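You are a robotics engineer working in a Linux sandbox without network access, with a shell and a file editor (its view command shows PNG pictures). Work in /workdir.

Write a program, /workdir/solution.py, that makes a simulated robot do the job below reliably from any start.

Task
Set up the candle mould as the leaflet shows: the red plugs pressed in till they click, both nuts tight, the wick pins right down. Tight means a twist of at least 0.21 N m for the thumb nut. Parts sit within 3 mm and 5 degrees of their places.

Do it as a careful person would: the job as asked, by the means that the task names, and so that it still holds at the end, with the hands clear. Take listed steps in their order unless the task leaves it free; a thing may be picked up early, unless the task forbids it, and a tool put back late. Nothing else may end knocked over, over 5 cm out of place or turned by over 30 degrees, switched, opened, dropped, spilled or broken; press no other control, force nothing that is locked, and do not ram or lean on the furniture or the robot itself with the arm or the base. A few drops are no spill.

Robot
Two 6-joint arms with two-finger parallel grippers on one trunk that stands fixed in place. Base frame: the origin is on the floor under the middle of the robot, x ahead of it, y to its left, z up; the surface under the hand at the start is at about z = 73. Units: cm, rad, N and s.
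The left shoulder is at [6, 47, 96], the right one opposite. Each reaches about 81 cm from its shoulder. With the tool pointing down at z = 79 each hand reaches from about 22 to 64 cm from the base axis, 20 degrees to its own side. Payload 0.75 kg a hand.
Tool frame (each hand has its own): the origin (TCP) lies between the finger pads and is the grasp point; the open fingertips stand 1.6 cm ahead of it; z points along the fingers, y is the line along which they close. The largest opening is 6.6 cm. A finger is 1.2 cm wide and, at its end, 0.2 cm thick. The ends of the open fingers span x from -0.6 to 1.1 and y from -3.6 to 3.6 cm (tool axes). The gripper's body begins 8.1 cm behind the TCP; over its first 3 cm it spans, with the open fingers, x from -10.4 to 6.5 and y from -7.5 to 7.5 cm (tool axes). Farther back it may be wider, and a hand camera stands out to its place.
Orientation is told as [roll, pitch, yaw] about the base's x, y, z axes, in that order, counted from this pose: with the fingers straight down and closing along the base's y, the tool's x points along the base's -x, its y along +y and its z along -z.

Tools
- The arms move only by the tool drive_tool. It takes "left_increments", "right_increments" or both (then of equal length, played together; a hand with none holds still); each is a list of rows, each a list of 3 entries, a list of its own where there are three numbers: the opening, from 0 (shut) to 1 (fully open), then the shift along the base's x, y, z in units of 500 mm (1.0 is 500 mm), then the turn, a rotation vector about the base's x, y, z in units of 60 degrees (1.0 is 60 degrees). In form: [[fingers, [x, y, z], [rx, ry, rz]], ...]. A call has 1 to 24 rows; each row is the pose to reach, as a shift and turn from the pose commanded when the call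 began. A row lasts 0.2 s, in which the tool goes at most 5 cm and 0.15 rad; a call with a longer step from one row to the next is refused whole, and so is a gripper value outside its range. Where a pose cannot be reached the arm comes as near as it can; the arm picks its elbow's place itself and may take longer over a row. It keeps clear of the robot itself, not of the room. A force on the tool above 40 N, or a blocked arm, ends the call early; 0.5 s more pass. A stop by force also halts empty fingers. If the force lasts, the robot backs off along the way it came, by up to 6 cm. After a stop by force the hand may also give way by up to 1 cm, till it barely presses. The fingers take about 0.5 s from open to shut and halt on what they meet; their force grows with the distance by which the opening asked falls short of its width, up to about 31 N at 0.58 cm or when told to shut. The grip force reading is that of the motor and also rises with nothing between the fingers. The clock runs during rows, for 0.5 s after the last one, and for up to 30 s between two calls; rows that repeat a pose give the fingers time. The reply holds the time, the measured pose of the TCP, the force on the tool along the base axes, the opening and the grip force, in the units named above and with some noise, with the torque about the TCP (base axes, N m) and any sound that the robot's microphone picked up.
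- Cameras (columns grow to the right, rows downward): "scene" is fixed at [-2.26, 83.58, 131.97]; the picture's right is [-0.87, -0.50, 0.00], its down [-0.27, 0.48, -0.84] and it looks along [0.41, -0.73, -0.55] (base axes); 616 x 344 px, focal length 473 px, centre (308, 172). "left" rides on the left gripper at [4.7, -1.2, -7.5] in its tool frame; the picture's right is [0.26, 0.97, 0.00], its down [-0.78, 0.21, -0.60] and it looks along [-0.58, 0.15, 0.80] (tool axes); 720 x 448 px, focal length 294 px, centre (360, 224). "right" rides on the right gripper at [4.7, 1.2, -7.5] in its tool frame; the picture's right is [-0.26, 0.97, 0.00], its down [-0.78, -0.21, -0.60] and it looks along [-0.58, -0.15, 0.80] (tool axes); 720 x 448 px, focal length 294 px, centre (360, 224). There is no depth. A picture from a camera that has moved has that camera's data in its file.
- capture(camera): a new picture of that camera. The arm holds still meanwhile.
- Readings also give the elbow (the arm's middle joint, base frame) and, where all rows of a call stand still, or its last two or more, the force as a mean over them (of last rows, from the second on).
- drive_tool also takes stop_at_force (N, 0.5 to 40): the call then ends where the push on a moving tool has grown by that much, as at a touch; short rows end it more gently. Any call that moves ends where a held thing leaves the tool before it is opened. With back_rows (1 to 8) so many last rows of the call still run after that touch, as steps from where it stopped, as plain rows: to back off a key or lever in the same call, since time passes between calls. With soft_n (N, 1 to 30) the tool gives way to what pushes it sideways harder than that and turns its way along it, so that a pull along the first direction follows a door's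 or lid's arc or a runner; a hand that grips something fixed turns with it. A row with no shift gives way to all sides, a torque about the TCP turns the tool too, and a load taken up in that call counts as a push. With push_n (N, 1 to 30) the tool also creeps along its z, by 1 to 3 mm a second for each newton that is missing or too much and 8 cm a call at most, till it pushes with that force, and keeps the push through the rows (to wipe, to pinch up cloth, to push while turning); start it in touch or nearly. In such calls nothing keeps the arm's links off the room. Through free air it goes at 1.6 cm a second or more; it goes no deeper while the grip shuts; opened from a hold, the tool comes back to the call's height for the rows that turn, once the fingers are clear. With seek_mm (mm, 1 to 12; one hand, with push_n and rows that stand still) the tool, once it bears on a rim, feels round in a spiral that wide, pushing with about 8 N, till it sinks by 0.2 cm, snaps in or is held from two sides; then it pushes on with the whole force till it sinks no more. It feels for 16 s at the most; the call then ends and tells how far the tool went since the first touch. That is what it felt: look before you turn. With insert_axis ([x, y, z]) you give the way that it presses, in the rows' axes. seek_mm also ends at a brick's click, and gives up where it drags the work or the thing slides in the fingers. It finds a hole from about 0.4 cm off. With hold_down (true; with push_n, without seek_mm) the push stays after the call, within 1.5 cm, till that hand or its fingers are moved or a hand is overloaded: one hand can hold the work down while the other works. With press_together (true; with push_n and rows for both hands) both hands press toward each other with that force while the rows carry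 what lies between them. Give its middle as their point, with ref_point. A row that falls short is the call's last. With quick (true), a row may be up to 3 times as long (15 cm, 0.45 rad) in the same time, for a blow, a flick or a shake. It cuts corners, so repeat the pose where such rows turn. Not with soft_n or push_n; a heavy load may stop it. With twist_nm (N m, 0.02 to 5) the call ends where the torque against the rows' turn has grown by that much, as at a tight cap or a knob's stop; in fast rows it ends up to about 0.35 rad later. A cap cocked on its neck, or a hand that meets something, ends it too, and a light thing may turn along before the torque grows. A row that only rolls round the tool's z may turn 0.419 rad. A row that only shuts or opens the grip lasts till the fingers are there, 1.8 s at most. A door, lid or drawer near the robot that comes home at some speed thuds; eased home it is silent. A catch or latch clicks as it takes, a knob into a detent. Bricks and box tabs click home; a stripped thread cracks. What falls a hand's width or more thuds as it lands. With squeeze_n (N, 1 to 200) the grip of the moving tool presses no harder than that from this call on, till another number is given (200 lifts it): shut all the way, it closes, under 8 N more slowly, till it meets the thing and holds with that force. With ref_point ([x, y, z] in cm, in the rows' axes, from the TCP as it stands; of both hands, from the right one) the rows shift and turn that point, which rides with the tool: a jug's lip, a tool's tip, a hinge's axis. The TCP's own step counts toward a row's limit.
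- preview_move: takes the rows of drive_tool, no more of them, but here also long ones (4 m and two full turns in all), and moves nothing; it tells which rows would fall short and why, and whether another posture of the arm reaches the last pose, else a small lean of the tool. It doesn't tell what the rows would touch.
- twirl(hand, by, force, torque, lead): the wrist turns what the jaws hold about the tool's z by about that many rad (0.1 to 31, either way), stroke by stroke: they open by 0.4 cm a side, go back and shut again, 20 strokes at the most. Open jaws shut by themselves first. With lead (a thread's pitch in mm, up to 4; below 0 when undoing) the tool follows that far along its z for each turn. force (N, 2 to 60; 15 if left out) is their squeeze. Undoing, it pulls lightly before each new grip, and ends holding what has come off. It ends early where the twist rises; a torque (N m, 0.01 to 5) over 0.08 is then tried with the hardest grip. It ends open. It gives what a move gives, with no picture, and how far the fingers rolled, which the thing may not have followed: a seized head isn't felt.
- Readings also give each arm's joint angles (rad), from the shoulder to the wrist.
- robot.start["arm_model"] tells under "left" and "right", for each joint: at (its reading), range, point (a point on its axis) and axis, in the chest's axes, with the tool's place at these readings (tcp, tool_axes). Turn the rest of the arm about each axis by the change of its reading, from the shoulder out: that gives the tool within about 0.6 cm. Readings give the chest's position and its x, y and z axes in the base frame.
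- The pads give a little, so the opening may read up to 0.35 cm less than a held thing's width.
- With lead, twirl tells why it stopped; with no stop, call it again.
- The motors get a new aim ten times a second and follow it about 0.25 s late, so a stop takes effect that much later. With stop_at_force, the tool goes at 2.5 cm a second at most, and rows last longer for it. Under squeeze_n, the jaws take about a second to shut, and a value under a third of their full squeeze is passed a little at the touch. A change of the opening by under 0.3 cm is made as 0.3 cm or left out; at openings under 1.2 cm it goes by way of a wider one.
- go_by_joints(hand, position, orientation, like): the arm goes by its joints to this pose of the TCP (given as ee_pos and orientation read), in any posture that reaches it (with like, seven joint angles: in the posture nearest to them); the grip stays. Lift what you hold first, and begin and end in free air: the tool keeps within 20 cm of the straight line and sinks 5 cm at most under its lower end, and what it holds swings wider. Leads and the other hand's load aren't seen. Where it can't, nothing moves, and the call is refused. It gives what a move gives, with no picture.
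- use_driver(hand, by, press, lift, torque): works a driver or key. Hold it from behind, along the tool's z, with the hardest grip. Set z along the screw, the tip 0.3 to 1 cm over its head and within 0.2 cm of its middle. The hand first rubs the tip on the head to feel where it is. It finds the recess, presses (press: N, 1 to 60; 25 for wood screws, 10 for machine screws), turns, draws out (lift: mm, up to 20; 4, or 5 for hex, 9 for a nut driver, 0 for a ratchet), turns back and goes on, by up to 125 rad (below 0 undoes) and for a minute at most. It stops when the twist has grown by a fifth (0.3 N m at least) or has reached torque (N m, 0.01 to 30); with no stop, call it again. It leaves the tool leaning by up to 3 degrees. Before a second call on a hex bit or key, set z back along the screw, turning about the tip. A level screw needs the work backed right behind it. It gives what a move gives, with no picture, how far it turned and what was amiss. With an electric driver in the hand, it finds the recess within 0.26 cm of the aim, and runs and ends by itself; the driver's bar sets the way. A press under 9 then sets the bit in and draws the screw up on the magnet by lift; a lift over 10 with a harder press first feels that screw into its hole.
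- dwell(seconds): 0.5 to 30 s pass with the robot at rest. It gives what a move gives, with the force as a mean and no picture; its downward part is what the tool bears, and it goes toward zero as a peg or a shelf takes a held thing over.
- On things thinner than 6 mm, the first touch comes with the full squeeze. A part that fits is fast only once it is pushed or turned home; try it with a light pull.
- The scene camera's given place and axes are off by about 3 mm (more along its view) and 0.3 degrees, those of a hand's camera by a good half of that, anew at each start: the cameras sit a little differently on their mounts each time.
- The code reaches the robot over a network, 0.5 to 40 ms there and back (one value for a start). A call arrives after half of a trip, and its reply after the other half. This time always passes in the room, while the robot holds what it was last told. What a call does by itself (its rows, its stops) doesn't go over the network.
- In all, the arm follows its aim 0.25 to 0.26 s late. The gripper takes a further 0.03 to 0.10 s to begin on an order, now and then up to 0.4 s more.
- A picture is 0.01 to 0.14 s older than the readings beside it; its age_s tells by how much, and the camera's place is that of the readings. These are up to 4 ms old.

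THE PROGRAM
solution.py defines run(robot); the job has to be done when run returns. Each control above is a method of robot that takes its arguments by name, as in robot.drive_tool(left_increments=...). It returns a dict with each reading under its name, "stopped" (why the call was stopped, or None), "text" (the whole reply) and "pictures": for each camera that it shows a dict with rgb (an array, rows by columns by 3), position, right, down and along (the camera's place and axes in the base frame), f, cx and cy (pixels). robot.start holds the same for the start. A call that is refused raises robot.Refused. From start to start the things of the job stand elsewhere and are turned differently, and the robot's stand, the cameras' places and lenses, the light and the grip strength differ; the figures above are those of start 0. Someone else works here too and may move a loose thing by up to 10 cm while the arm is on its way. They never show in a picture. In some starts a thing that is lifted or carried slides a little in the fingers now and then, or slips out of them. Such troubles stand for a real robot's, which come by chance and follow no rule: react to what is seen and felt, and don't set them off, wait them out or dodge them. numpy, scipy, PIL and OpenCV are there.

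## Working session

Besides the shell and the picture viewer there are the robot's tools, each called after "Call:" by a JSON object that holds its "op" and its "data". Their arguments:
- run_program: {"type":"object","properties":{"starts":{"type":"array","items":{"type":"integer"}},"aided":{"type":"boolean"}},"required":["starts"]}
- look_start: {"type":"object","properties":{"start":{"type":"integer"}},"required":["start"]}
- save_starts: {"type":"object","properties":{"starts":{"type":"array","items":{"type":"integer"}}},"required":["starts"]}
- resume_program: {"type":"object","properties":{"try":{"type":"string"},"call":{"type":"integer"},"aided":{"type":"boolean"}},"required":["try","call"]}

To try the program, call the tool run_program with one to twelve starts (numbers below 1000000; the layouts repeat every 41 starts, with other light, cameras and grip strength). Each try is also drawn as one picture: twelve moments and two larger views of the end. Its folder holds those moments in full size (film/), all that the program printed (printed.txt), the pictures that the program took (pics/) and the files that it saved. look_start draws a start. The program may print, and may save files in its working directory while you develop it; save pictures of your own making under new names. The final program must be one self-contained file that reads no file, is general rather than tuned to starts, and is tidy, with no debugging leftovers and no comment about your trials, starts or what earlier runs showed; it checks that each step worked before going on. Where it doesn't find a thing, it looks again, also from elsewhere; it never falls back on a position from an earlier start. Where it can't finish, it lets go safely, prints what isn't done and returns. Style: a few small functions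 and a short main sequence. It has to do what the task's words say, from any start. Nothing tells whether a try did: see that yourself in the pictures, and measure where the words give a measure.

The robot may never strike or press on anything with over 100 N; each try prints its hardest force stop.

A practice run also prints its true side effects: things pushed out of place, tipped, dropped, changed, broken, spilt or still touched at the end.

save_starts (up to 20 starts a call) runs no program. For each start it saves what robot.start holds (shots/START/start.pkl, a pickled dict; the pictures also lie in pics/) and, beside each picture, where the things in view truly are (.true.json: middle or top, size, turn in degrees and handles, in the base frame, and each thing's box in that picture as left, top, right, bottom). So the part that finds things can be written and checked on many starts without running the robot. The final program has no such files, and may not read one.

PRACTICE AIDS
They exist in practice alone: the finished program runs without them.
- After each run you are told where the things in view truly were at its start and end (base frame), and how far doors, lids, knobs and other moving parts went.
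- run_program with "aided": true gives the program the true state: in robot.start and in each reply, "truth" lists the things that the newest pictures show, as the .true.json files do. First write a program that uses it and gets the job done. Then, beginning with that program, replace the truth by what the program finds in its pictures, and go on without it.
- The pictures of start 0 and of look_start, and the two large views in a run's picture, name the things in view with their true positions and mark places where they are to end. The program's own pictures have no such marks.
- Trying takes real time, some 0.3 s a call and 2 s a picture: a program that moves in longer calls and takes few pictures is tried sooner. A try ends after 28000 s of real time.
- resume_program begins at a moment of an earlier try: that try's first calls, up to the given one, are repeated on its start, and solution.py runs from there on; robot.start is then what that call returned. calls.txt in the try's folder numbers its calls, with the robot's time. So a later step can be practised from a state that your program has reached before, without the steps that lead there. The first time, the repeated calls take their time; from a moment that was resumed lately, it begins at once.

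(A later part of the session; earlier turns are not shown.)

```bash
cd /workdir; ls; wc -l src/*.py dev/*.py; cat dev/mk.sh; cat src/a_geo.py src/b_see.py
```

```text
dev
mont.py
pics
runs
shots
solution.py
src
start0
stats.py
v
   235 src/a_geo.py
   157 src/b_see.py
   264 src/c_arm.py
   198 src/d_bench.py
    70 src/e_plan.py
    67 src/f_job.py
    72 dev/ba.py
   112 dev/cal.py
   991 dev/core.py
    19 dev/ds.py
    16 dev/fake.py
    41 dev/fing.py
    16 dev/fr.py
    17 dev/fr2.py
    19 dev/fr3.py
    50 dev/harness.py
    23 dev/kerr.py
    28 dev/kerr2.py
    26 dev/kin.py
    30 dev/lib0.py
    35 dev/lib1.py
    11 dev/sheet.py
    24 dev/t1.py
    16 dev/t2.py
    17 dev/t3.py
     5 dev/t4.py
    16 dev/t5.py
    14 dev/t6.py
  2589 total
#!/bin/bash
cd /workdir/src && cat [a-z]_*.py > ../dev/core.py
"""Sets up the candle mould: plugs, tubes, pan, bar, nuts and pins, in the leaflet's order.

Lengths are in cm, angles in rad, and poses are 4 x 4 matrices. The work frame has its origin
on the table under the middle of the mould's base, y along the base and z up. Each arm
calibrates itself from what its camera sees of the base, and all parts are found and measured
by fitting their outlines to the pictures.
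"""
from dataclasses import dataclass, field

import cv2
import numpy as np
from numpy.linalg import inv, norm
from scipy.ndimage import gaussian_filter1d, maximum_filter
from scipy.spatial import ConvexHull
from scipy.spatial.transform import Rotation

DEG = np.pi / 180
UP = np.array([0.0, 0.0, 1.0])
TABLE_HEIGHT = 73.0
RANDOM = np.random.default_rng(0)


class Trouble(Exception):
    """A step could not be done."""


# ---------------------------------------------------------------- poses

def pose(shift=(0, 0, 0), turn=(0, 0, 0)):
    T = np.eye(4)
    T[:3, :3] = cv2.Rodrigues(np.array(turn, float))[0]
    T[:3, 3] = shift
    return T


def about(axis, angle):
    return pose(turn=np.eye(3)[axis] * angle)


def nudge(x):
    return pose(x[:3], x[3:])


def swing(T):
    """The rotation vector of a pose."""
    return Rotation.from_matrix(T[:3, :3]).as_rotvec()


def offset(T):
    """The shift and the rotation vector of a pose: the inverse of nudge."""
    return np.r_[T[:3, 3], swing(T)]


def apply(T, points):
    return np.asarray(points) @ T[:3, :3].T + T[:3, 3]


def heading(T):
    return np.arctan2(T[1, 0], T[0, 0])


def flat(x, y, z=0.0, yaw=0.0):
    return pose((x, y, z), UP * yaw)


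def spread(*sigmas):
    return np.diag(np.square(np.concatenate([np.ravel(s) for s in sigmas])))


DOWN = np.diag([-1.0, 1.0, -1.0, 1.0])


def pointing(yaw, tilt):
    """The tool's attitude with the fingers leaning from straight down toward the heading yaw."""
    return about(2, yaw) @ about(1, -tilt) @ DOWN


# ---------------------------------------------------------------- shapes

ANY, DARK, BRIGHT = (0, 0, 0), (0.6, 0.6, 0.5), (-0.6, -0.6, -0.5)
RED, GREEN = (-0.4, 0.9, 0.3), (0.9, 0.1, 0.3)


def box(x, y, z):
    return np.array([(a, b, c) for a in x for b in y for c in z], float)


def drum(radius, z, y=0.0):
    a = np.arange(10) * np.pi / 5
    return np.array([(radius * np.cos(t), y + radius * np.sin(t), h) for t in a for h in z])


def faces(corners):
    """The planes that bound a convex solid, repeated to a fixed number."""
    planes = ConvexHull(corners).equations
    _, first = np.unique(planes.round(4), axis=0, return_index=True)
    return np.resize(planes[first], (16, 4))


def edge(points, along, outward, tone):
    """Rows of an outline: a point, its tangent, its outward direction and the tone inside."""
    return np.hstack(np.broadcast_arrays(points, along, outward, np.array(tone, float)))


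def ring(radius, z, count, tone=ANY, y=0.0):
    a = (np.arange(count) + 0.5) * 2 * np.pi / count
    out = np.stack([np.cos(a), np.sin(a), 0 * a], 1)
    return edge(out * radius + (0, y, z), np.cross(UP, out), out, tone)


def line(a, b, count, outward, tone=ANY):
    a, b = np.array(a, float), np.array(b, float)
    steps = (np.arange(count)[:, None] + 0.5) / count
    return edge(a + steps * (b - a), (b - a) / norm(b - a), outward, tone)


def oblong(x, y, z, count, tone=ANY):
    sides = [line((s * x, -y, z), (s * x, y, z), count, (s, 0, 0), tone) for s in (-1, 1)]
    ends = [line((-x, s * y, z), (x, s * y, z), 6, (0, s, 0), tone) for s in (-1, 1)]
    return np.vstack(sides + ends)


class Shape:
    """Convex solids, the sharp edges on them, and upright rods (y, radius, foot, top, tone)."""

    def __init__(self, solids, edges, rods=()):
        self.solids = solids
        self.faces = np.array([faces(s) for s in solids])
        self.edges = np.vstack(edges)
        self.rods = rods

    def outline(self, eye):
        rows = [self.edges]
        for y, radius, foot, top, tone in self.rods:
            toward = np.arctan2(eye[1] - y, eye[0])
            half = np.arccos(min(1.0, radius / np.hypot(eye[0], eye[1] - y)))
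            for a in (toward - half, toward + half):
                out = np.array([np.cos(a), np.sin(a), 0])
                at = out * radius + (0, y, 0)
                rows.append(line(at + UP * foot, at + UP * top, 3 + int(top - foot), out, tone))
        return np.vstack(rows)

    def placed(self, T):
        return self.faces @ inv(T)


HOLES = (-7.5, -2.5, 2.5, 7.5)
POSTS = (-11.8, 11.8)
POST_TOP = 15.2

BASE = Shape(
    [box((-3.75, 3.75), (-13.5, 13.5), (0, 2))] + [drum(0.4, (2, POST_TOP), y) for y in POSTS],
    [oblong(3.75, 13.5, 2, 24)] + [ring(1.25, 2, 14, DARK, y) for y in HOLES],
    [(y, 0.4, 2.3, POST_TOP - 0.2, ANY) for y in POSTS])
PLUG = Shape(
    [drum(1.2, (0, 0.8)), drum(2, (0.8, 1.43)), drum(1.45, (1.43, 2.35))],
    [ring(2, 1.43, 32), ring(2, 0.8, 32), ring(1.27, 2.35, 20)])
TUBE = Shape([drum(1.75, (0, 8.5))], [ring(1.53, 8.5, 32, DARK), ring(1.75, 8.5, 32), ring(1.75, 0, 24)],
             [(0, 1.75, 0.3, 8.2, ANY)])
PAN = Shape(
    [box((-2.6, 2.6), (-13.5, 13.5), (0, 0.33))]
    + [box((s * 2.45, s * 2.6), (-13.5, 13.5), (0, 1.4)) for s in (-1, 1)]
    + [box((-2.6, 2.6), (y - 0.08, y + 0.08), (0, 1.4)) for y in (-13.42, -10.4, 10.4, 13.42)],
    [oblong(2.6, 13.5, 1.4, 24)] + [ring(1.35, 0.33, 14, ANY, y) for y in HOLES]
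    + [ring(0.5, 0.33, 10, ANY, y) for y in POSTS])
BAR = Shape(
    [box((-1, 1), (-13.5, 13.5), (0, 1.2))],
    [oblong(1, 13.5, 1.2, 24, DARK), oblong(1, 13.5, 0, 24, DARK)] + [ring(0.27, 1.2, 6, ANY, y) for y in HOLES]
    + [ring(0.48, 1.2, 10, ANY, y) for y in POSTS])
NUT = Shape([drum(1.5, (0, 1.5))], [ring(1.5, 1.5, 32), ring(1.5, 0, 24), ring(0.38, 1.5, 12, DARK)],
            [(0, 1.5, 0.2, 1.3, ANY)])
PIN = Shape([drum(0.2, (0, 11.13)), drum(0.7, (11.13, 13))], [ring(0.6, 12.9, 12, GREEN), ring(0.7, 11.13, 12, GREEN)],
            [(0, 0.7, 11.3, 12.7, GREEN), (0, 0.2, 0.2, 10.9, ANY)])
BLOCK = Shape([box((-1.68, 1.68), (-6.9, 6.9), (0, 5.5))], [oblong(1.68, 6.9, 5.5, 12), oblong(1.68, 6.9, 0, 12, DARK)])
BOARD = np.array([(0, -21, 0.64), (0, 21, 0.64), (14.9, 21, 26.6), (14.9, -21, 26.6)])
LEAFLET = Shape([np.vstack([BOARD, box((0, 19), (-21, 21), (0,))])],
                [line(a, b, 24, a + b - 2 * BOARD.mean(0)) for a, b in zip(BOARD, np.roll(BOARD, 1, 0))])

TIP = np.array([0.5, 0.0, 1.52])
FINGER = [np.vstack([box((-0.03, 1.02), (-0.06, 0.3), (1.52,)), box((-2.3, 1.8), (0.4, 2.4), (-4.5,))]),
          np.vstack([box((-2.3, 3.2), (0.4, 3.9), (-4.6, -6)), box((-2.7, 2.7), (0.4, 3.9), (-8.1,))])]
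BODY = [box((-2.7, 3.0), (-7.5, 7.5), (-8.1, -11.5)), box((-3.5, 3.5), (-3.5, 3.5), (-11, -22)),
        box((-10.4, 0), (-2.3, 2.3), (-9.5, -14.5))]
FINGER_FACES = np.array([faces(corners) for corners in FINGER])
BODY_FACES = np.array([faces(corners) for corners in BODY])


def finger_poses(width):
    return [np.diag([1, s, 1, 1]) @ pose((0, width / 2, 0)) for s in (-1, 1)]


def hand_faces(width):
    return np.vstack([BODY_FACES] + [FINGER_FACES @ inv(T) for T in finger_poses(width)])


def fingertips(width):
    """The outline of the fingertips as the hand's own camera sees it."""
    edges = []
    for s, T in zip((-1, 1), finger_poses(width)):
        far, near, back, outer, heel = apply(T, [(-0.02, -0.06, 1.51), (1, -0.06, 1.5), (-0.73, 0.13, -0.5),
                                                 (0.91, 0.31, 1.5), (1.3, 1.05, -0.35)])
        edges += [line(far, near, 8, (0, -s, 1), DARK), line(far, back, 8, (-1, -s, 0), DARK),
                  line(outer, heel, 8, (1, s, 1), DARK)]
    return Shape(BODY, edges)


def skin(solids, spacing):
    """Points all over the surfaces of these solids."""
    points = []
    for corners in solids:
        for a, b, c in corners[ConvexHull(corners).simplices]:
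            n = int(max(norm(a - b), norm(b - c), norm(c - a)) / spacing * 1.5) + 1
            points += [a + (i * (b - a) + j * (c - a)) / n for i in range(n + 1) for j in range(n + 1 - i)]
    points = np.vstack([*solids, points])
    return points[np.unique(np.rint(points / spacing), axis=0, return_index=True)[1]]


def distances(points, solids):
    """For each solid, how far the nearest of the points stays outside it."""
    centre = (points.min(0) + points.max(0)) / 2
    gaps = (solids @ np.r_[centre, 1]).max(1) - norm(points - centre, axis=1).max()
    near = solids[gaps < 3].astype(np.float32)
    gaps[gaps < 3] = (near[..., :3] @ points.T.astype(np.float32) + near[..., 3:]).max(1).min(1)
    return gaps


def hidden(points, eye, solids, margin):
    """Which points lie behind or within one of the solids, grown by the margin."""
    at = solids[..., :3] @ points.T + solids[..., 3:] - margin
    rate = solids[..., :3] @ (eye - points).T
    with np.errstate(divide="ignore", invalid="ignore"):
        crossing = -at / rate
    enter = np.where(rate < 0, crossing, 0).max(1)
    leave = np.where(rate >= 0, crossing, 1).min(1)
    return (np.maximum(enter, 0) < np.minimum(leave, 1)).any(0)


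# ---------------------------------------------------------------- seeing

class View:
    """A picture, the pose of its camera, and the solids of the robot that stand in its way."""

    def __init__(self, picture, camera, screens):
        self.rgb = picture["rgb"]
        self.image = cv2.GaussianBlur(self.rgb.astype(np.float32) / 255, (0, 0), 0.7)
        self.focal = picture["f"]
        self.centre = np.array([picture["cx"], picture["cy"]]) - 0.5
        self.camera = camera
        self.screens = screens

    def project(self, points):
        local = apply(inv(self.camera), points)
        return local[..., :2] / np.maximum(local[..., 2:], 1e-3) * self.focal + self.centre

    def sample(self, pixels):
        return cv2.remap(self.image, pixels.astype(np.float32), None, cv2.INTER_LINEAR,
                         borderMode=cv2.BORDER_REPLICATE)

    def shows(self, points, solids=()):
        """Which points are within the picture and clear of the robot and of these solids."""
        pixels = self.project(points)
        seen = ((pixels > 4) & (pixels < np.array(self.rgb.shape[1::-1]) - 5)).all(1)
        screens = np.vstack([self.screens @ inv(self.camera), *solids])
        seen[seen] = ~hidden(points[seen], self.camera[:3, 3], screens, 0.1)
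        return seen


def probe(view, shape, T, solids, reach):
    """For each visible point of an outline: how its image moves across the edge with the pose,
    and how strong an edge the picture has at each half pixel within reach of it."""
    eye = apply(inv(T), view.camera[:3, 3])
    rows = shape.outline(eye)
    rows = rows[~hidden(rows[:, :3], eye, shape.faces, -0.03)]
    rows = rows[view.shows(apply(T, rows[:, :3]), solids)]
    steps = np.arange(-2 * reach - 1, 2 * reach + 2) / 2
    if not len(rows):
        return np.zeros((0, 6)), np.zeros((0, len(steps) - 2))
    points, along, outward, tone = np.split(rows, 4, axis=1)
    pixels = view.project(apply(T, points))
    moves = np.stack([view.project(apply(T, points + 1e-4 * e)) - pixels for e in np.eye(3)], 2) / 1e-4
    tangent = np.einsum("nij,nj->ni", moves, along)
    tangent /= norm(tangent, axis=1, keepdims=True) + 1e-9
    normal = tangent[:, ::-1] * (1, -1)
    slope = np.einsum("ni,nij->nj", normal, moves)
    sign = np.sign((slope * outward).sum(1, keepdims=True))
    normal, slope = normal * sign, slope * sign
    across = pixels[:, None] + normal[:, None] * steps[:, None]
    colours = sum(view.sample(across + s * tangent[:, None]) for s in (-1, 0, 1)) / 3
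    change = colours[:, 2:] - colours[:, :-2]
    strength = np.where(tone.any(1, keepdims=True), np.einsum("nkc,nc->nk", change, tone), norm(change, axis=2))
    return np.hstack([slope, np.cross(points, slope)]), np.maximum(strength, 0)


def probe_all(views, *rest):
    return [np.vstack(block) for block in zip(*(probe(view, *rest) for view in views))]


def nearest_edges(strength, reach):
    """The distance in pixels to the likeliest edge of each profile, and how far to trust it."""
    left, mid, right = strength[:, :-2], strength[:, 1:-1], strength[:, 2:]
    steps = (np.arange(mid.shape[1]) - mid.shape[1] // 2) / 2
    peaks = mid * ((mid >= right) & (mid > left))
    best = np.argmax(np.sqrt(peaks) * np.exp(-0.7 * (steps / reach) ** 2), 1)
    a, b, c, peak = (v[np.arange(len(best)), best] for v in (left, mid, right, peaks))
    return steps[best] + 0.25 * np.clip((a - c) / (a - 2 * b + c - 1e-9), -2, 2), np.minimum(peak / 0.035, 1) ** 2


def search(views, shape, T, doubt, solids):
    """Narrows a wide doubt about a pose by trying random poses against the pictures' edges."""
    x, scatter = np.zeros(6), doubt
    for _ in range(6):
        slopes, _ = probe_all(views, shape, T @ nudge(x), solids, 1)
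        width = np.sqrt(((slopes @ scatter) * slopes).sum(1).mean()) if len(slopes) else 0
        if width < 1.2:
            break
        reach = int(min(3 * width + 2, 60))
        slopes, strength = probe_all(views, shape, T @ nudge(x), solids, reach)
        strength = gaussian_filter1d(strength / (strength + 0.04), width / 3, axis=1)
        tries = RANDOM.multivariate_normal(np.zeros(6), scatter, 2500, check_valid="ignore")
        tries[0] = 0
        cells = np.clip(np.rint(2 * (tries @ slopes.T + reach)), 0, 4 * reach).astype(int)
        score = strength[np.arange(len(slopes)), cells].mean(1)
        score -= 0.002 * (((x + tries) @ inv(doubt)) * (x + tries)).sum(1)
        elite = tries[np.argsort(-score)[:40]]
        x = x + elite[0]
        scatter = 0.7 * (elite - elite[0]).T @ (elite - elite[0]) / len(elite)
    return x


@dataclass
class Fit:
    pose: np.ndarray
    match: float            # the share of the visible outline that lies on edges of the pictures
    count: int              # how many points of the outline are visible
    weight: np.ndarray      # what the pictures alone tell about the pose: normal matrix ...
    pull: np.ndarray        # ... and right-hand side


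def fit(views, shape, T, doubt, solids=()):
    """The pose near T (doubt: its covariance, in its own axes) at which the outline fits the views."""
    x = search(views, shape, T, doubt, solids)
    for reach in (4, 3, 2, 2):
        slopes, strength = probe_all(views, shape, T @ nudge(x), solids, reach)
        gaps, trust = nearest_edges(strength, reach)
        step = np.zeros(6)
        for _ in range(4):
            weights = trust / (1 + ((gaps - slopes @ step) / (0.3 * reach)) ** 2)
            weight, pull = slopes.T @ (slopes * weights[:, None]), slopes.T @ (weights * gaps)
            step = np.linalg.solve(weight + inv(doubt), pull - inv(doubt) @ x)
        x = x + step
    match = (np.sqrt(trust) * (abs(gaps - slopes @ step) < 1)).sum() / max(len(gaps), 1)
    return Fit(T @ nudge(x), match, len(gaps), weight, pull - weight @ step)


CELL = 0.15


def edge_map(views, corner, size, z):
    """The edges of the views laid onto the plane at height z, as doubled directions, and averaged."""
    x, y = np.meshgrid(*(corner[k] + CELL * np.arange(int(size[k] / CELL)) for k in (0, 1)), indexing="ij")
    points = np.stack([x, y, np.full_like(x, z)], -1)
    total, cover = np.zeros(x.shape + (2,), np.float32), np.full(x.shape, 0.5, np.float32)
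    for view in views:
        rough = points[::6, ::6]
        seen = view.shows(rough.reshape(-1, 3)).reshape(rough.shape[:2]).astype(np.uint8)
        if not seen.any():
            continue
        seen = cv2.resize(cv2.erode(seen, None), None, fx=6, fy=6, interpolation=cv2.INTER_NEAREST)
        seen = seen[:len(x), :x.shape[1]]
        image = view.sample(view.project(points))
        gx, gy = cv2.Sobel(image, -1, 0, 1), cv2.Sobel(image, -1, 1, 0)
        doubled = np.dstack([(gx * gx - gy * gy).sum(2), 2 * (gx * gy).sum(2)])
        total += doubled * (seen / (np.hypot(*doubled.transpose(2, 0, 1)) + 0.15))[..., None]
        cover += seen
    return total / cover[..., None]


def candidates(views, shape, z, corner, size, yaws, count, blur=1.0):
    """Scores and poses at which the shape's edges near height z best match the views, best first."""
    edges = cv2.GaussianBlur(edge_map(views, corner, size, z), (0, 0), blur)
    rows = shape.edges[abs(shape.edges[:, 2] - z) < 1.15]
    half = int(norm(rows[:, :2], axis=1).max() / CELL) + 2
    scores = []
    for yaw in yaws:
        cells = np.rint(apply(about(2, yaw), rows[:, :3])[:, :2] / CELL).astype(int) + half
        angle = 2 * (np.arctan2(rows[:, 7], rows[:, 6]) + yaw)
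        stencil = np.zeros((2, 2 * half + 1, 2 * half + 1), np.float32)
        np.add.at(stencil, (slice(None), *cells.T), [np.cos(angle), np.sin(angle)])
        scores.append(sum(cv2.filter2D(edges[..., k], -1, stencil[k], borderType=cv2.BORDER_CONSTANT) for k in (0, 1)))
    best, turn = np.max(scores, 0) / len(rows), np.argmax(scores, 0)
    peaks = sorted(zip(*np.nonzero((best == maximum_filter(best, 15)) & (best > 0.02))), key=lambda p: -best[p])
    return [(best[p], flat(*(corner + CELL * np.array(p)), 0, yaws[turn[p]])) for p in peaks[:count]]
```

```bash
cd /workdir; cat src/c_arm.py
```

```text
# ---------------------------------------------------------------- arms

UPPER_ARM = np.array([5.955, 0.0, 30.0])
FOREARM, HAND = 30.0, 19.98
LIMITS = np.array([(-2.9, 2.9), (-1.7, 1.15), (0.55, 2.9), (-2.9, 2.9), (0.25, 2.1), (-2.9, 2.9)])


def links(q):
    """The poses of the elbow, the wrist and the tool, from the shoulder."""
    elbow = about(2, q[0]) @ about(1, q[1]) @ pose(UPPER_ARM, (0, q[2], 0))
    wrist = elbow @ pose(UP * FOREARM, UP * q[3]) @ about(1, q[4])
    return elbow, wrist, wrist @ pose(UP * HAND, UP * q[5])


def joints_for(tool):
    """The joint angles for a tool pose given from the shoulder; the elbow straightens if it is too far."""
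    wrist = tool[:3, 3] - HAND * tool[:3, 2]
    upper, kink = norm(UPPER_ARM), np.arctan2(UPPER_ARM[0], UPPER_ARM[2])
    bend = np.arccos(np.clip((wrist @ wrist - upper ** 2 - FOREARM ** 2) / (2 * upper * FOREARM), -1, 1))
    waist = np.arctan2(wrist[1], wrist[0])
    lean = np.arctan2(np.hypot(*wrist[:2]), wrist[2]) - np.arctan2(FOREARM * np.sin(bend), upper + FOREARM * np.cos(bend))
    M = (about(2, waist) @ about(1, lean + bend)).T @ tool
    return np.array([waist, lean - kink, bend + kink, np.arctan2(M[1, 2], M[0, 2]),
                     np.arccos(np.clip(M[2, 2], -1, 1)), np.arctan2(M[2, 1], -M[2, 0])])


def jacobian(q, point):
    """How a point of the tool moves, and how the tool turns, with each joint."""
    here = links(q)[2] @ pose(point)
    moved = [links(q + 1e-5 * e)[2] @ pose(point) for e in np.eye(6)]
    return np.transpose([np.r_[(T - here)[:3, 3], swing(T @ inv(here))] for T in moved]) / 1e-5


def lag(q, way):
    """How far each joint stays behind its aim when it comes from this side: by weight and by friction."""
    lever = jacobian(q, (0, 0, -10))[2]
    weight = lever * (0, 0.5, 0.3, 1.1, 0.5, 0) + (0, 4.2, 0, 0, 0, 0)
    friction = np.array([4.5, 0.24 * abs(lever[1]), 6.5, 2, 2, 5])
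    return (weight + friction * way) / 1000


def read_pose(reply, side):
    roll, pitch, yaw = reply[side + "_orientation"]
    return pose(reply[side + "_ee_pos"], UP * yaw) @ about(1, pitch) @ about(0, roll) @ DOWN


def camera_pose(picture):
    u, _, vt = np.linalg.svd(np.transpose([picture["right"], picture["down"], picture["along"]]))
    T = pose(picture["position"])
    T[:3, :3] = u @ vt
    return T


class Geometry:
    """Where an arm's tool truly is, in the work frame, for the joint angles that it reads.

    The unknown errors are the joints' zeros, the pose of the shoulder and that of the tool."""
    PRIOR = spread([2.2 * DEG] * 6, [4, 4, 0.6], [0.3 * DEG, 0.3 * DEG, 5 * DEG], [0.3] * 3, [0.3 * DEG] * 3)
    JITTER = spread([0.03] * 3, [0.07 * DEG] * 3)

    def __init__(self, shoulder):
        self.shoulder = shoulder
        self.errors = np.zeros(18)
        self.doubt = self.PRIOR
        self.sightings = []

    def root(self):
        return self.shoulder @ nudge(self.errors[6:12])

    def tool(self, q, errors=None):
        e = self.errors if errors is None else errors
        return self.shoulder @ nudge(e[6:12]) @ links(q + e[:6])[2] @ nudge(e[12:])

    def joints(self, tool):
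        """The readings that put the tool there, or None where the arm doesn't reach."""
        q = joints_for(inv(self.root()) @ tool @ inv(nudge(self.errors[12:]))) - self.errors[:6]
        return q if ((q > LIMITS[:, 0]) & (q < LIMITS[:, 1])).all() else None

    def sensitivity(self, q):
        """How the errors move the tool, as shifts and turns about the work frame's origin."""
        back = inv(self.tool(q))
        return np.transpose([offset(self.tool(q, self.errors + 1e-3 * e) @ back) / 1e-3 for e in np.eye(18)])

    def learn(self, q, seen, found):
        """Takes in a fit of the base, by which the tool stood at the pose seen for these readings."""
        damp = inv(np.eye(6) + found.weight @ self.JITTER)
        self.sightings.append((q, seen, self.sensitivity(q), damp @ found.weight, damp @ found.pull))
        self.solve()

    def solve(self):
        for _ in range(3):
            normal, rest = inv(self.PRIOR), -inv(self.PRIOR) @ self.errors
            for q, seen, slopes, weight, pull in self.sightings:
                miss = offset(self.tool(q) @ inv(seen))
                trust = 1 / (1 + miss @ weight @ miss / 40)
                normal = normal + trust * slopes.T @ weight @ slopes
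                rest = rest - trust * slopes.T @ (weight @ miss + pull)
            self.doubt = inv(normal)
            self.errors = self.errors + self.doubt @ rest


FINGER_SKIN = np.vstack([skin(FINGER[:1], 0.55), skin(FINGER[1:], 0.9)])
BODY_SKIN = skin(BODY + [box((2, 6.5), (-2.1, 2.1), (-7.3, -9.5))], 1.3)
FOREARM_BOX = box((-3, 3), (-3, 3), (-3, FOREARM + 3))
FOREARM_FACES, FOREARM_SKIN = faces(FOREARM_BOX)[None], skin([FOREARM_BOX], 3)
FULL_WIDTH = 6.6
STIFFNESS = np.array([43, 265, 227, 10.4, 37, 10.4])    # N m / rad


class Stopped(Trouble):
    """The robot ended a move early."""


class Arm:
    """One arm with its camera. Its joints are soft and stick, so each is aimed past where it is to go."""

    def __init__(self, robot, side):
        start = robot.start
        self.robot, self.side = robot, side
        self.mount = pose(np.round(np.add(start["chest position"], start["arm_model"][side]["point"][1]), 1))
        self.geometry = Geometry(pose(-UP * TABLE_HEIGHT) @ self.mount)
        self.lens = inv(read_pose(start, side)) @ camera_pose(start["pictures"][side])
        self.way = np.zeros(6)          # the side from which each joint came last
        self.trim = np.zeros(6)         # what its aim needs here beyond the usual lag
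        self.opening = FULL_WIDTH
        self.held, self.grip = None, None
        self.read(start)
        self.goal, self.aim = self.q, self.q + lag(self.q, 0)

    def read(self, reply):
        self.reply = reply
        self.q = joints_for(inv(self.mount) @ read_pose(reply, self.side))
        self.width = reply[self.side + "_grip_width"]

    def tool(self):
        return self.geometry.tool(self.q)

    def restart(self):
        """Gives the arm an absolute aim where it stands, so that all later shifts count from a known pose."""
        T = self.mount @ links(self.q + lag(self.q, 0))[2]
        M = T @ DOWN
        angles = np.round([np.arctan2(M[2, 1], M[2, 2]), -np.arcsin(M[2, 0]), heading(M)], 3).tolist()
        told = {self.side + "_ee_pos": T[:3, 3].round(2).tolist(), self.side + "_orientation": angles}
        self.read(self.robot.go_by_joints(hand=self.side, position=told[self.side + "_ee_pos"], orientation=angles,
                                          like=self.reply[self.side + "_joint angles"]))
        self.aim = joints_for(inv(self.mount) @ read_pose(told, self.side))

    def send(self, aims, **options):
        """Plays these joint aims, one a row."""
        rows = [self.aim]
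        for aim in aims:
            step = offset(inv(links(rows[-1])[2]) @ links(aim)[2])
            count = int(max(norm(step[:3]) / 4.5, norm(step[3:]) / 0.14)) + 1
            rows += list(np.linspace(rows[-1], aim, count + 1)[1:])
        for first in range(1, len(rows), 22):
            start, increments = links(self.aim)[2], []
            for self.aim in rows[first:first + 22]:
                T = links(self.aim)[2]
                increments.append([self.opening / FULL_WIDTH, ((T - start)[:3, 3] / 50).tolist(),
                                   (swing(T @ inv(start)) / (60 * DEG)).tolist()])
            self.read(self.robot.drive_tool(**{self.side + "_increments": increments}, **options))
            if self.reply["stopped"]:
                self.goal = self.aim = self.q
                raise Stopped(self.reply["stopped"])

    def follow(self, path, pace=3.5, **options):
        """Goes through these joint angles at up to pace cm a row, easing in and out."""
        path = np.array([self.goal, *path])
        steps = np.diff(path, axis=0)
        marks = np.r_[0, np.cumsum(np.maximum(norm(steps[:, :3], axis=1) * 45, norm(steps[:, 3:], axis=1) * 28) + 1e-6)]
        count = int(marks[-1] / pace) + 2
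        speeds = np.minimum(np.minimum(np.arange(count) + 1, count - np.arange(count) - 0.3), 2)
        aims = []
        for mark in marks[-1] * np.cumsum(speeds) / speeds.sum():
            leg = steps[min(np.searchsorted(marks, mark), len(steps)) - 1]
            self.way = np.where(abs(leg) > 0.001, np.sign(leg), self.way * 0.5)
            self.goal = np.array([np.interp(mark, marks, joint) for joint in path.T])
            aims.append(self.goal + lag(self.goal, self.way) + self.trim)
        self.send(aims + aims[-1:], **options)

    def glide(self, *poses, pace=1.5, **options):
        """Takes the tool along straight lines through these poses."""
        legs = [self.line(a, b) for a, b in zip([self.geometry.tool(self.goal), *poses], poses)]
        if None in legs:
            raise Trouble(f"out of the {self.side} arm's reach")
        self.follow(sum(legs, []), pace, **options)

    def settle(self, T, points, tolerance):
        """Comes down onto a pose, and again with a better aim, till these points of the tool are in place."""
        self.glide(pose(UP * 0.7) @ T)
        for attempt in range(7):
            self.trim += 0.7 * (self.goal - self.q)
            above = self.geometry.joints(pose(UP * 0.7) @ T)
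            self.follow([above + (0.006, 0, 0, 0, 0, 0)] * (attempt > 0) + self.line(T, T), 0.8)
            miss = (apply(self.tool(), points) - apply(T, points)) * (1, 1, 0.6)
            if norm(miss, axis=1).max() < tolerance * (1 + 0.15 * attempt):
                break
        print("    settled", attempt, (miss * 10).round(1).tolist())

    def press(self, point, force):
        """Stays where it was sent, but bears down at a point of the tool with this force."""
        load = -force * jacobian(self.goal, point)[2] / 100 / STIFFNESS
        aim = self.goal + lag(self.goal, self.way) + self.trim + load
        self.send(list(np.linspace(self.aim, aim, 4)[1:]) + [aim])

    def open(self, width):
        self.opening = min(width, FULL_WIDTH)
        self.send([self.aim])

    def look(self):
        picture = self.robot.capture(camera=self.side)["pictures"][self.side]
        return View(picture, self.tool() @ self.lens, hand_faces(self.width) @ self.lens)

    def solids(self):
        """The hand and the forearm where they stand."""
        forearm = self.geometry.root() @ links(self.q + self.geometry.errors[:6])[0]
        return np.vstack([hand_faces(self.width) @ inv(self.tool()), FOREARM_FACES @ inv(forearm)])

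    def gaps(self, q, solids, width=None, load=True):
        """How far the arm at these angles, with what it holds, stays from each solid."""
        tool = self.geometry.tool(q)
        forearm = self.geometry.root() @ links(q + self.geometry.errors[:6])[0]
        fingers = np.vstack([apply(tool @ T, FINGER_SKIN) for T in finger_poses(self.width if width is None else width)])
        gaps = [distances(fingers, solids), distances(apply(tool, BODY_SKIN), solids) - 0.6,
                distances(apply(forearm, FOREARM_SKIN), solids) - 2]
        if self.held and load:
            gaps.append(distances(apply(tool @ self.grip, self.held.kind.skin), solids))
        return np.min(gaps, 0)

    def line(self, start, end):
        """Joint angles that take the tool straight from one pose to another, or None."""
        move = offset(inv(start) @ end)
        count = int(max(norm(move[:3]) / 1.5, norm(move[3:]) / 0.08)) + 1
        path = [self.geometry.joints(start @ nudge(move * k / count)) for k in range(1, count + 1)]
        return None if any(q is None for q in path) else path

    def raised(self, T, height):
        """The tool's pose lifted to this height, and drawn toward the shoulder as far as that needs."""
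        back = (self.geometry.root() - T)[:3, 3] * (1, 1, 0)
        for share in np.arange(0, 0.4, 0.03):
            via = pose(UP * max(0, height - T[2, 3]) + back * share) @ T
            if self.geometry.joints(via) is not None:
                return via
        return T

    def route(self, goal, solids):
        """The lowest way to these joint angles that keeps well clear: up, across and down. Or None."""
        ends = self.tool(), self.geometry.tool(goal)
        floors = [min(self.gaps(q, solids).min() - 0.25, 0.8) for q in (self.q, goal)]
        best, best_gap = None, 0.3
        for height in (0, 5, 8, 12, 16, 20, 24, 28, 32, 37):
            legs = [self.line(T, self.raised(T, height)) if height > T[2, 3] else [q]
                    for T, q in zip(ends, (self.q, goal))]
            if None in legs:
                continue
            a, b = legs[0][-1], legs[1][-1]
            gap = min(self.gaps(q, solids).min() for q in np.linspace(a, b, int(norm(b - a) / 0.06) + 2))
            if gap > best_gap and all(self.gaps(q, solids).min() > floor for leg, floor in zip(legs, floors) for q in leg):
                best, best_gap = legs[0] + legs[1][::-1] + [goal], gap
                if gap > 1.6:
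                    break
        return best
```

```bash
cd /workdir; cat src/d_bench.py
```

```text
# ---------------------------------------------------------------- the bench

@dataclass(eq=False)
class Kind:
    """A kind of part: how it looks, how it is held, and where it goes. Heights are of its foot."""
    name: str
    shape: Shape
    level: float            # the height of its clearest edges
    tint: object            # a test of its colour, and
    patch: tuple            # the point of it that is tested
    width: float            # between the fingers
    hold: float             # the height of the fingertips on it
    spots: tuple            # its places along the mould
    mouth: float            # where it first meets its place
    seat: float             # where it ends
    push: float             # the force that seats it
    long: bool = False

    def __post_init__(self):
        self.skin = skin(self.shape.solids, 0.7)


PLUGS = Kind("plug", PLUG, 1.43, lambda r, g, b: g < 0.62 * r, (0, 0.9, 2.1), 2.9, 1.55, HOLES, 2.0, 1.2, 25)
TUBES = Kind("tube", TUBE, 8.5, lambda r, g, b: r < 0.7, (0, 0, 8.5), 3.5, 6.6, HOLES, 3.6, 2.63, 10)
PANS = Kind("pan", PAN, 1.4, lambda r, g, b: b > 0.65 * r, (0, 0, 0.33), 5.2, 0.25, (0,), POST_TOP, 11.13, 3, True)
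BARS = Kind("bar", BAR, 1.2, lambda r, g, b: g < 0.7, (0, 0, 1.2), 2.0, 0.25, (0,), POST_TOP, 12.53, 3, True)
NUTS = Kind("nut", NUT, 1.5, lambda r, g, b: g > 0.62 * r, (0, 0.9, 1.5), 3.0, 0.35, POSTS, POST_TOP, 13.73, 3)
PINS = Kind("pin", PIN, 13.3, lambda r, g, b: g > 1.15 * r, (0, 0, 12.7), 1.4, 11.6, HOLES, 13.73, 2.6, 5)
KINDS = PLUGS, TUBES, PANS, BARS, NUTS, PINS


@dataclass(eq=False)
class Part:
    kind: Kind
    pose: np.ndarray
    home: bool = False


def standing(kind, shift):
    """The doubt about the pose of a part that stands upright at a known height."""
    return spread([shift, shift, 0.05], [0.7 * DEG if kind is PINS else 0.1 * DEG] * 2, shift / 8 if kind.long else 0.01)


def looks_like(kind, T, views, solids):
    patch = apply(T, [kind.patch])
    colours = [v.sample(v.project(patch)[None])[0, 0] for v in views if v.shows(patch, solids)[0]]
    return not colours or kind.tint(*np.median(colours, 0))


AREA = np.array([-32.0, -58.0]), (62, 106)
TABLE = faces(box((-80, 80), (-120, 120), (-5, 0)))[None]
UNEXPLORED = np.array([faces(box((-80, 80), (-120, 120), (0, 15.5))),
                       faces(np.vstack([box((10, 50), (-120, 120), (0,)), box((23, 50), (-120, 120), (28,))]))])
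GAZE = np.array([-0.25, 0.0, 0.97])
# Where the left camera looks first: x, y on the table, and the hand's heading and tilt in degrees.
SURVEY = [(0, 2, -40, 15), (0, 4, -75, 25), (0, 10, -100, 0), (7, 6, -55, 5), (-2, 0, -15, 20), (-15, 2, -15, -10),
          (-15, 24, -15, -10), (-2, 26, -95, -5), (-2, 24, -15, 5), (12, 24, -15, 15)]


class Bench:
    """The two arms and all that they know of the things on the table."""

    def __init__(self, robot):
        self.robot = robot
        self.arms = [Arm(robot, "left"), Arm(robot, "right")]
        self.fixtures = UNEXPLORED
        self.parts = []

    def other(self, arm):
        return self.arms[arm is self.arms[0]]

    def solids(self, *skip):
        loose = [p.kind.shape.placed(p.pose) for p in self.parts if p not in skip and not any(p is a.held for a in self.arms)]
        return np.vstack([self.fixtures, *loose])

    def obstacles(self, arm, *skip):
        return np.vstack([TABLE, self.solids(*skip), self.other(arm).solids() - (0, 0, 0, 2.5)])

    def travel(self, arm, goal):
        path = arm.route(goal, self.obstacles(arm))
        if path is None:
            raise Trouble(f"the {arm.side} arm has no clear way")
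        arm.trim[:] = 0
        arm.follow(path)

    def park(self, arm):
        side = np.sign(arm.mount[1, 3])
        rest = joints_for(pose((23, -4 * side, 8)) @ pointing(-0.2 * side, 0))
        if abs(arm.q - rest).max() > 0.05:
            self.travel(arm, rest)

    def viewpoints(self, arm, target, yaw, tilt, distance):
        """Free joint angles from which the camera sees a point, the nearest to the wished ones first."""
        solids = self.obstacles(arm)
        changes = [(y, t, d) for y in (0, -15, 15, -30, 30) for t in (0, -10, 10, 20, 30, 40) for d in (0, -4, 4, 9, 15)]
        for y, t, d in sorted(changes, key=lambda c: norm(np.divide(c, (15, 10, 5)))):
            T = pointing(yaw + y * DEG, tilt + t * DEG)
            T[:3, 3] = target - apply(T, arm.lens[:3, 3] + (distance + d) * GAZE)
            q = arm.geometry.joints(T)
            if q is not None and arm.gaps(q, solids).min() > 1.8:
                yield q

    def look(self, arm):
        """A new view, its camera set right by the base where that shows."""
        view, geometry = arm.look(), arm.geometry
        slopes = geometry.sensitivity(arm.q)
        others = [self.other(arm).solids()] + [p.kind.shape.placed(p.pose) for p in self.parts]
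        found = fit([view], BASE, np.eye(4), 2 * (slopes @ geometry.doubt @ slopes.T + geometry.JITTER), others)
        if found.match > 0.6 and found.count > 25:
            view.camera = inv(found.pose) @ view.camera
            geometry.learn(arm.q, view.camera @ inv(arm.lens), found)
        view.found = found
        return view

    def find_base(self, arm):
        """Looks for the base and makes it the origin of this arm's work frame."""
        side, views = np.sign(arm.mount[1, 3]), []
        for x, y, tilt in ((31, 8, 27), (27, 10, 12), (36, 12, 33), (31, 18, 22), (30, 2, 22)):
            arm.follow([joints_for(inv(arm.mount) @ pose((x, y * side, TABLE_HEIGHT + 27)) @ pointing(-0.26 * side, tilt * DEG))])
            view = arm.look()
            views.append(View(dict(rgb=view.rgb, f=view.focal, cx=view.centre[0] + 0.5, cy=view.centre[1] + 0.5), arm.lens, TABLE[:0]))
            tips = fit(views, fingertips(arm.width), np.eye(4), spread([0.2, 0.2, 0.25], [0.05 * DEG] * 3))
            arm.lens = inv(tips.pose) @ arm.lens
            view.camera, view.screens = arm.tool() @ arm.lens, hand_faces(arm.width) @ arm.lens
            corner = arm.geometry.shoulder[:2, 3] - arm.mount[:2, 3] + (22, -35)
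            wide = spread([1.5, 1.5, 2], [3 * DEG] * 3)
            starts = candidates([view], BASE, 2, corner, (50, 70), np.arange(-18, 19, 3) * DEG, 12, 2.5)
            fits = [fit([view], BASE, T, wide) for _, T in starts]
            best = max(fits, key=lambda f: f.match * f.count / (f.count + 30))
            fits += [fit([view], BASE, best.pose @ pose((0, y, 0)), wide / 4) for y in (-5, 0, 5)]
            best = max(fits, key=lambda f: f.match * f.count / (f.count + 30))
            print(arm.side, "tips", offset(tips.pose)[:3].round(2), round(tips.match, 2), "base", offset(best.pose).round(2), round(best.match, 2), best.count)
            if best.match > 0.85 and best.count > 100:
                view.camera = inv(best.pose) @ view.camera
                for each in self.arms:
                    if not each.geometry.sightings:
                        each.geometry.shoulder = inv(flat(*best.pose[:2, 3], 0, heading(best.pose))) @ each.geometry.shoulder
                arm.geometry.learn(arm.q, view.camera @ inv(arm.lens), best)
                return view
        raise Trouble("the mould's base was not found")

    def survey(self):
        """Calibrates both arms and returns their views of the whole table."""
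        views = []
        for arm in self.arms:
            arm.restart()
            side = np.sign(arm.mount[1, 3])
            arm.follow([joints_for(pose((23, -4 * side, 8)) @ pointing(-0.2 * side, 0))])
        for arm in self.arms:
            side = np.sign(arm.mount[1, 3])
            taken = [(arm.q, self.find_base(arm))]
            taken[0] = (arm.q, taken[0][1])
            for x, y, yaw, tilt in SURVEY + [(-6, 38, -15, 0)] * int(side < 0):
                q = next(self.viewpoints(arm, np.array([x, y * side, 0]), yaw * side * DEG, tilt * DEG, 35), None)
                if q is not None:
                    self.travel(arm, q)
                    taken.append((arm.q, self.look(arm)))
            self.park(arm)
            for q, view in taken:
                view.camera = arm.geometry.tool(q) @ arm.lens
                views.append(view)
        return views

    def find_fixtures(self, views):
        """Finds the leaflet and the pins' block; the space behind the mould stays barred if the leaflet isn't found."""
        wide = spread([1.5, 2.5, 0.1], [0.2 * DEG, 0.5 * DEG, 2 * DEG])
        leaflet = max((fit(views[::2], LEAFLET, flat(12, y), wide) for y in range(-16, 17, 4)), key=lambda f: f.match)
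        blocks = [fit(views, BLOCK, T, standing(BARS, 0.3), [BASE.faces])
                  for _, T in candidates(views, BLOCK, 5.5, *AREA, np.arange(0, 180, 5) * DEG, 6)]
        block = max(blocks, key=lambda f: f.match)
        print("leaflet", offset(leaflet.pose).round(2), round(leaflet.match, 2), "block", offset(block.pose).round(2), round(block.match, 2))
        self.fixtures = np.vstack([BASE.faces, BLOCK.placed(block.pose),
                                   LEAFLET.placed(leaflet.pose) if leaflet.match > 0.7 else UNEXPLORED[1:]])

    def detect(self, kind, views, count):
        """Up to so many parts of this kind that stand on the table and aren't known yet, the surest first."""
        yaws = np.arange(0, 180, 2) * DEG if kind.long else [0]
        solids, found = [self.solids()], []
        for _, T in candidates(views, kind.shape, kind.level, *AREA, yaws, 30 if kind is PINS else count + 8):
            T = pose(UP * 0.5 * (kind is PINS)) @ T
            if looks_like(kind, T, views, solids):
                found.append(fit(views, kind.shape, T, standing(kind, 0.2), solids))
        parts = []
        for f in sorted(found, key=lambda f: -f.match * f.count / (f.count + 20)):
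            taken = [p.pose for p in self.parts + parts if p.kind is kind]
            if f.match > 0.5 and len(parts) < count and all(norm((T - f.pose)[:2, 3]) > kind.width for T in taken):
                parts.append(Part(kind, f.pose))
                print("  found", kind.name, f.pose[:2, 3].round(2), round(f.match, 2), f.count)
        return parts

    def explore(self):
        views = self.survey()
        self.find_fixtures(views)
        for kind in KINDS:
            self.parts += self.detect(kind, views, len(kind.spots))
        self.free_table = ConvexHull([p.pose[:2, 3] for p in self.parts]).equations
```

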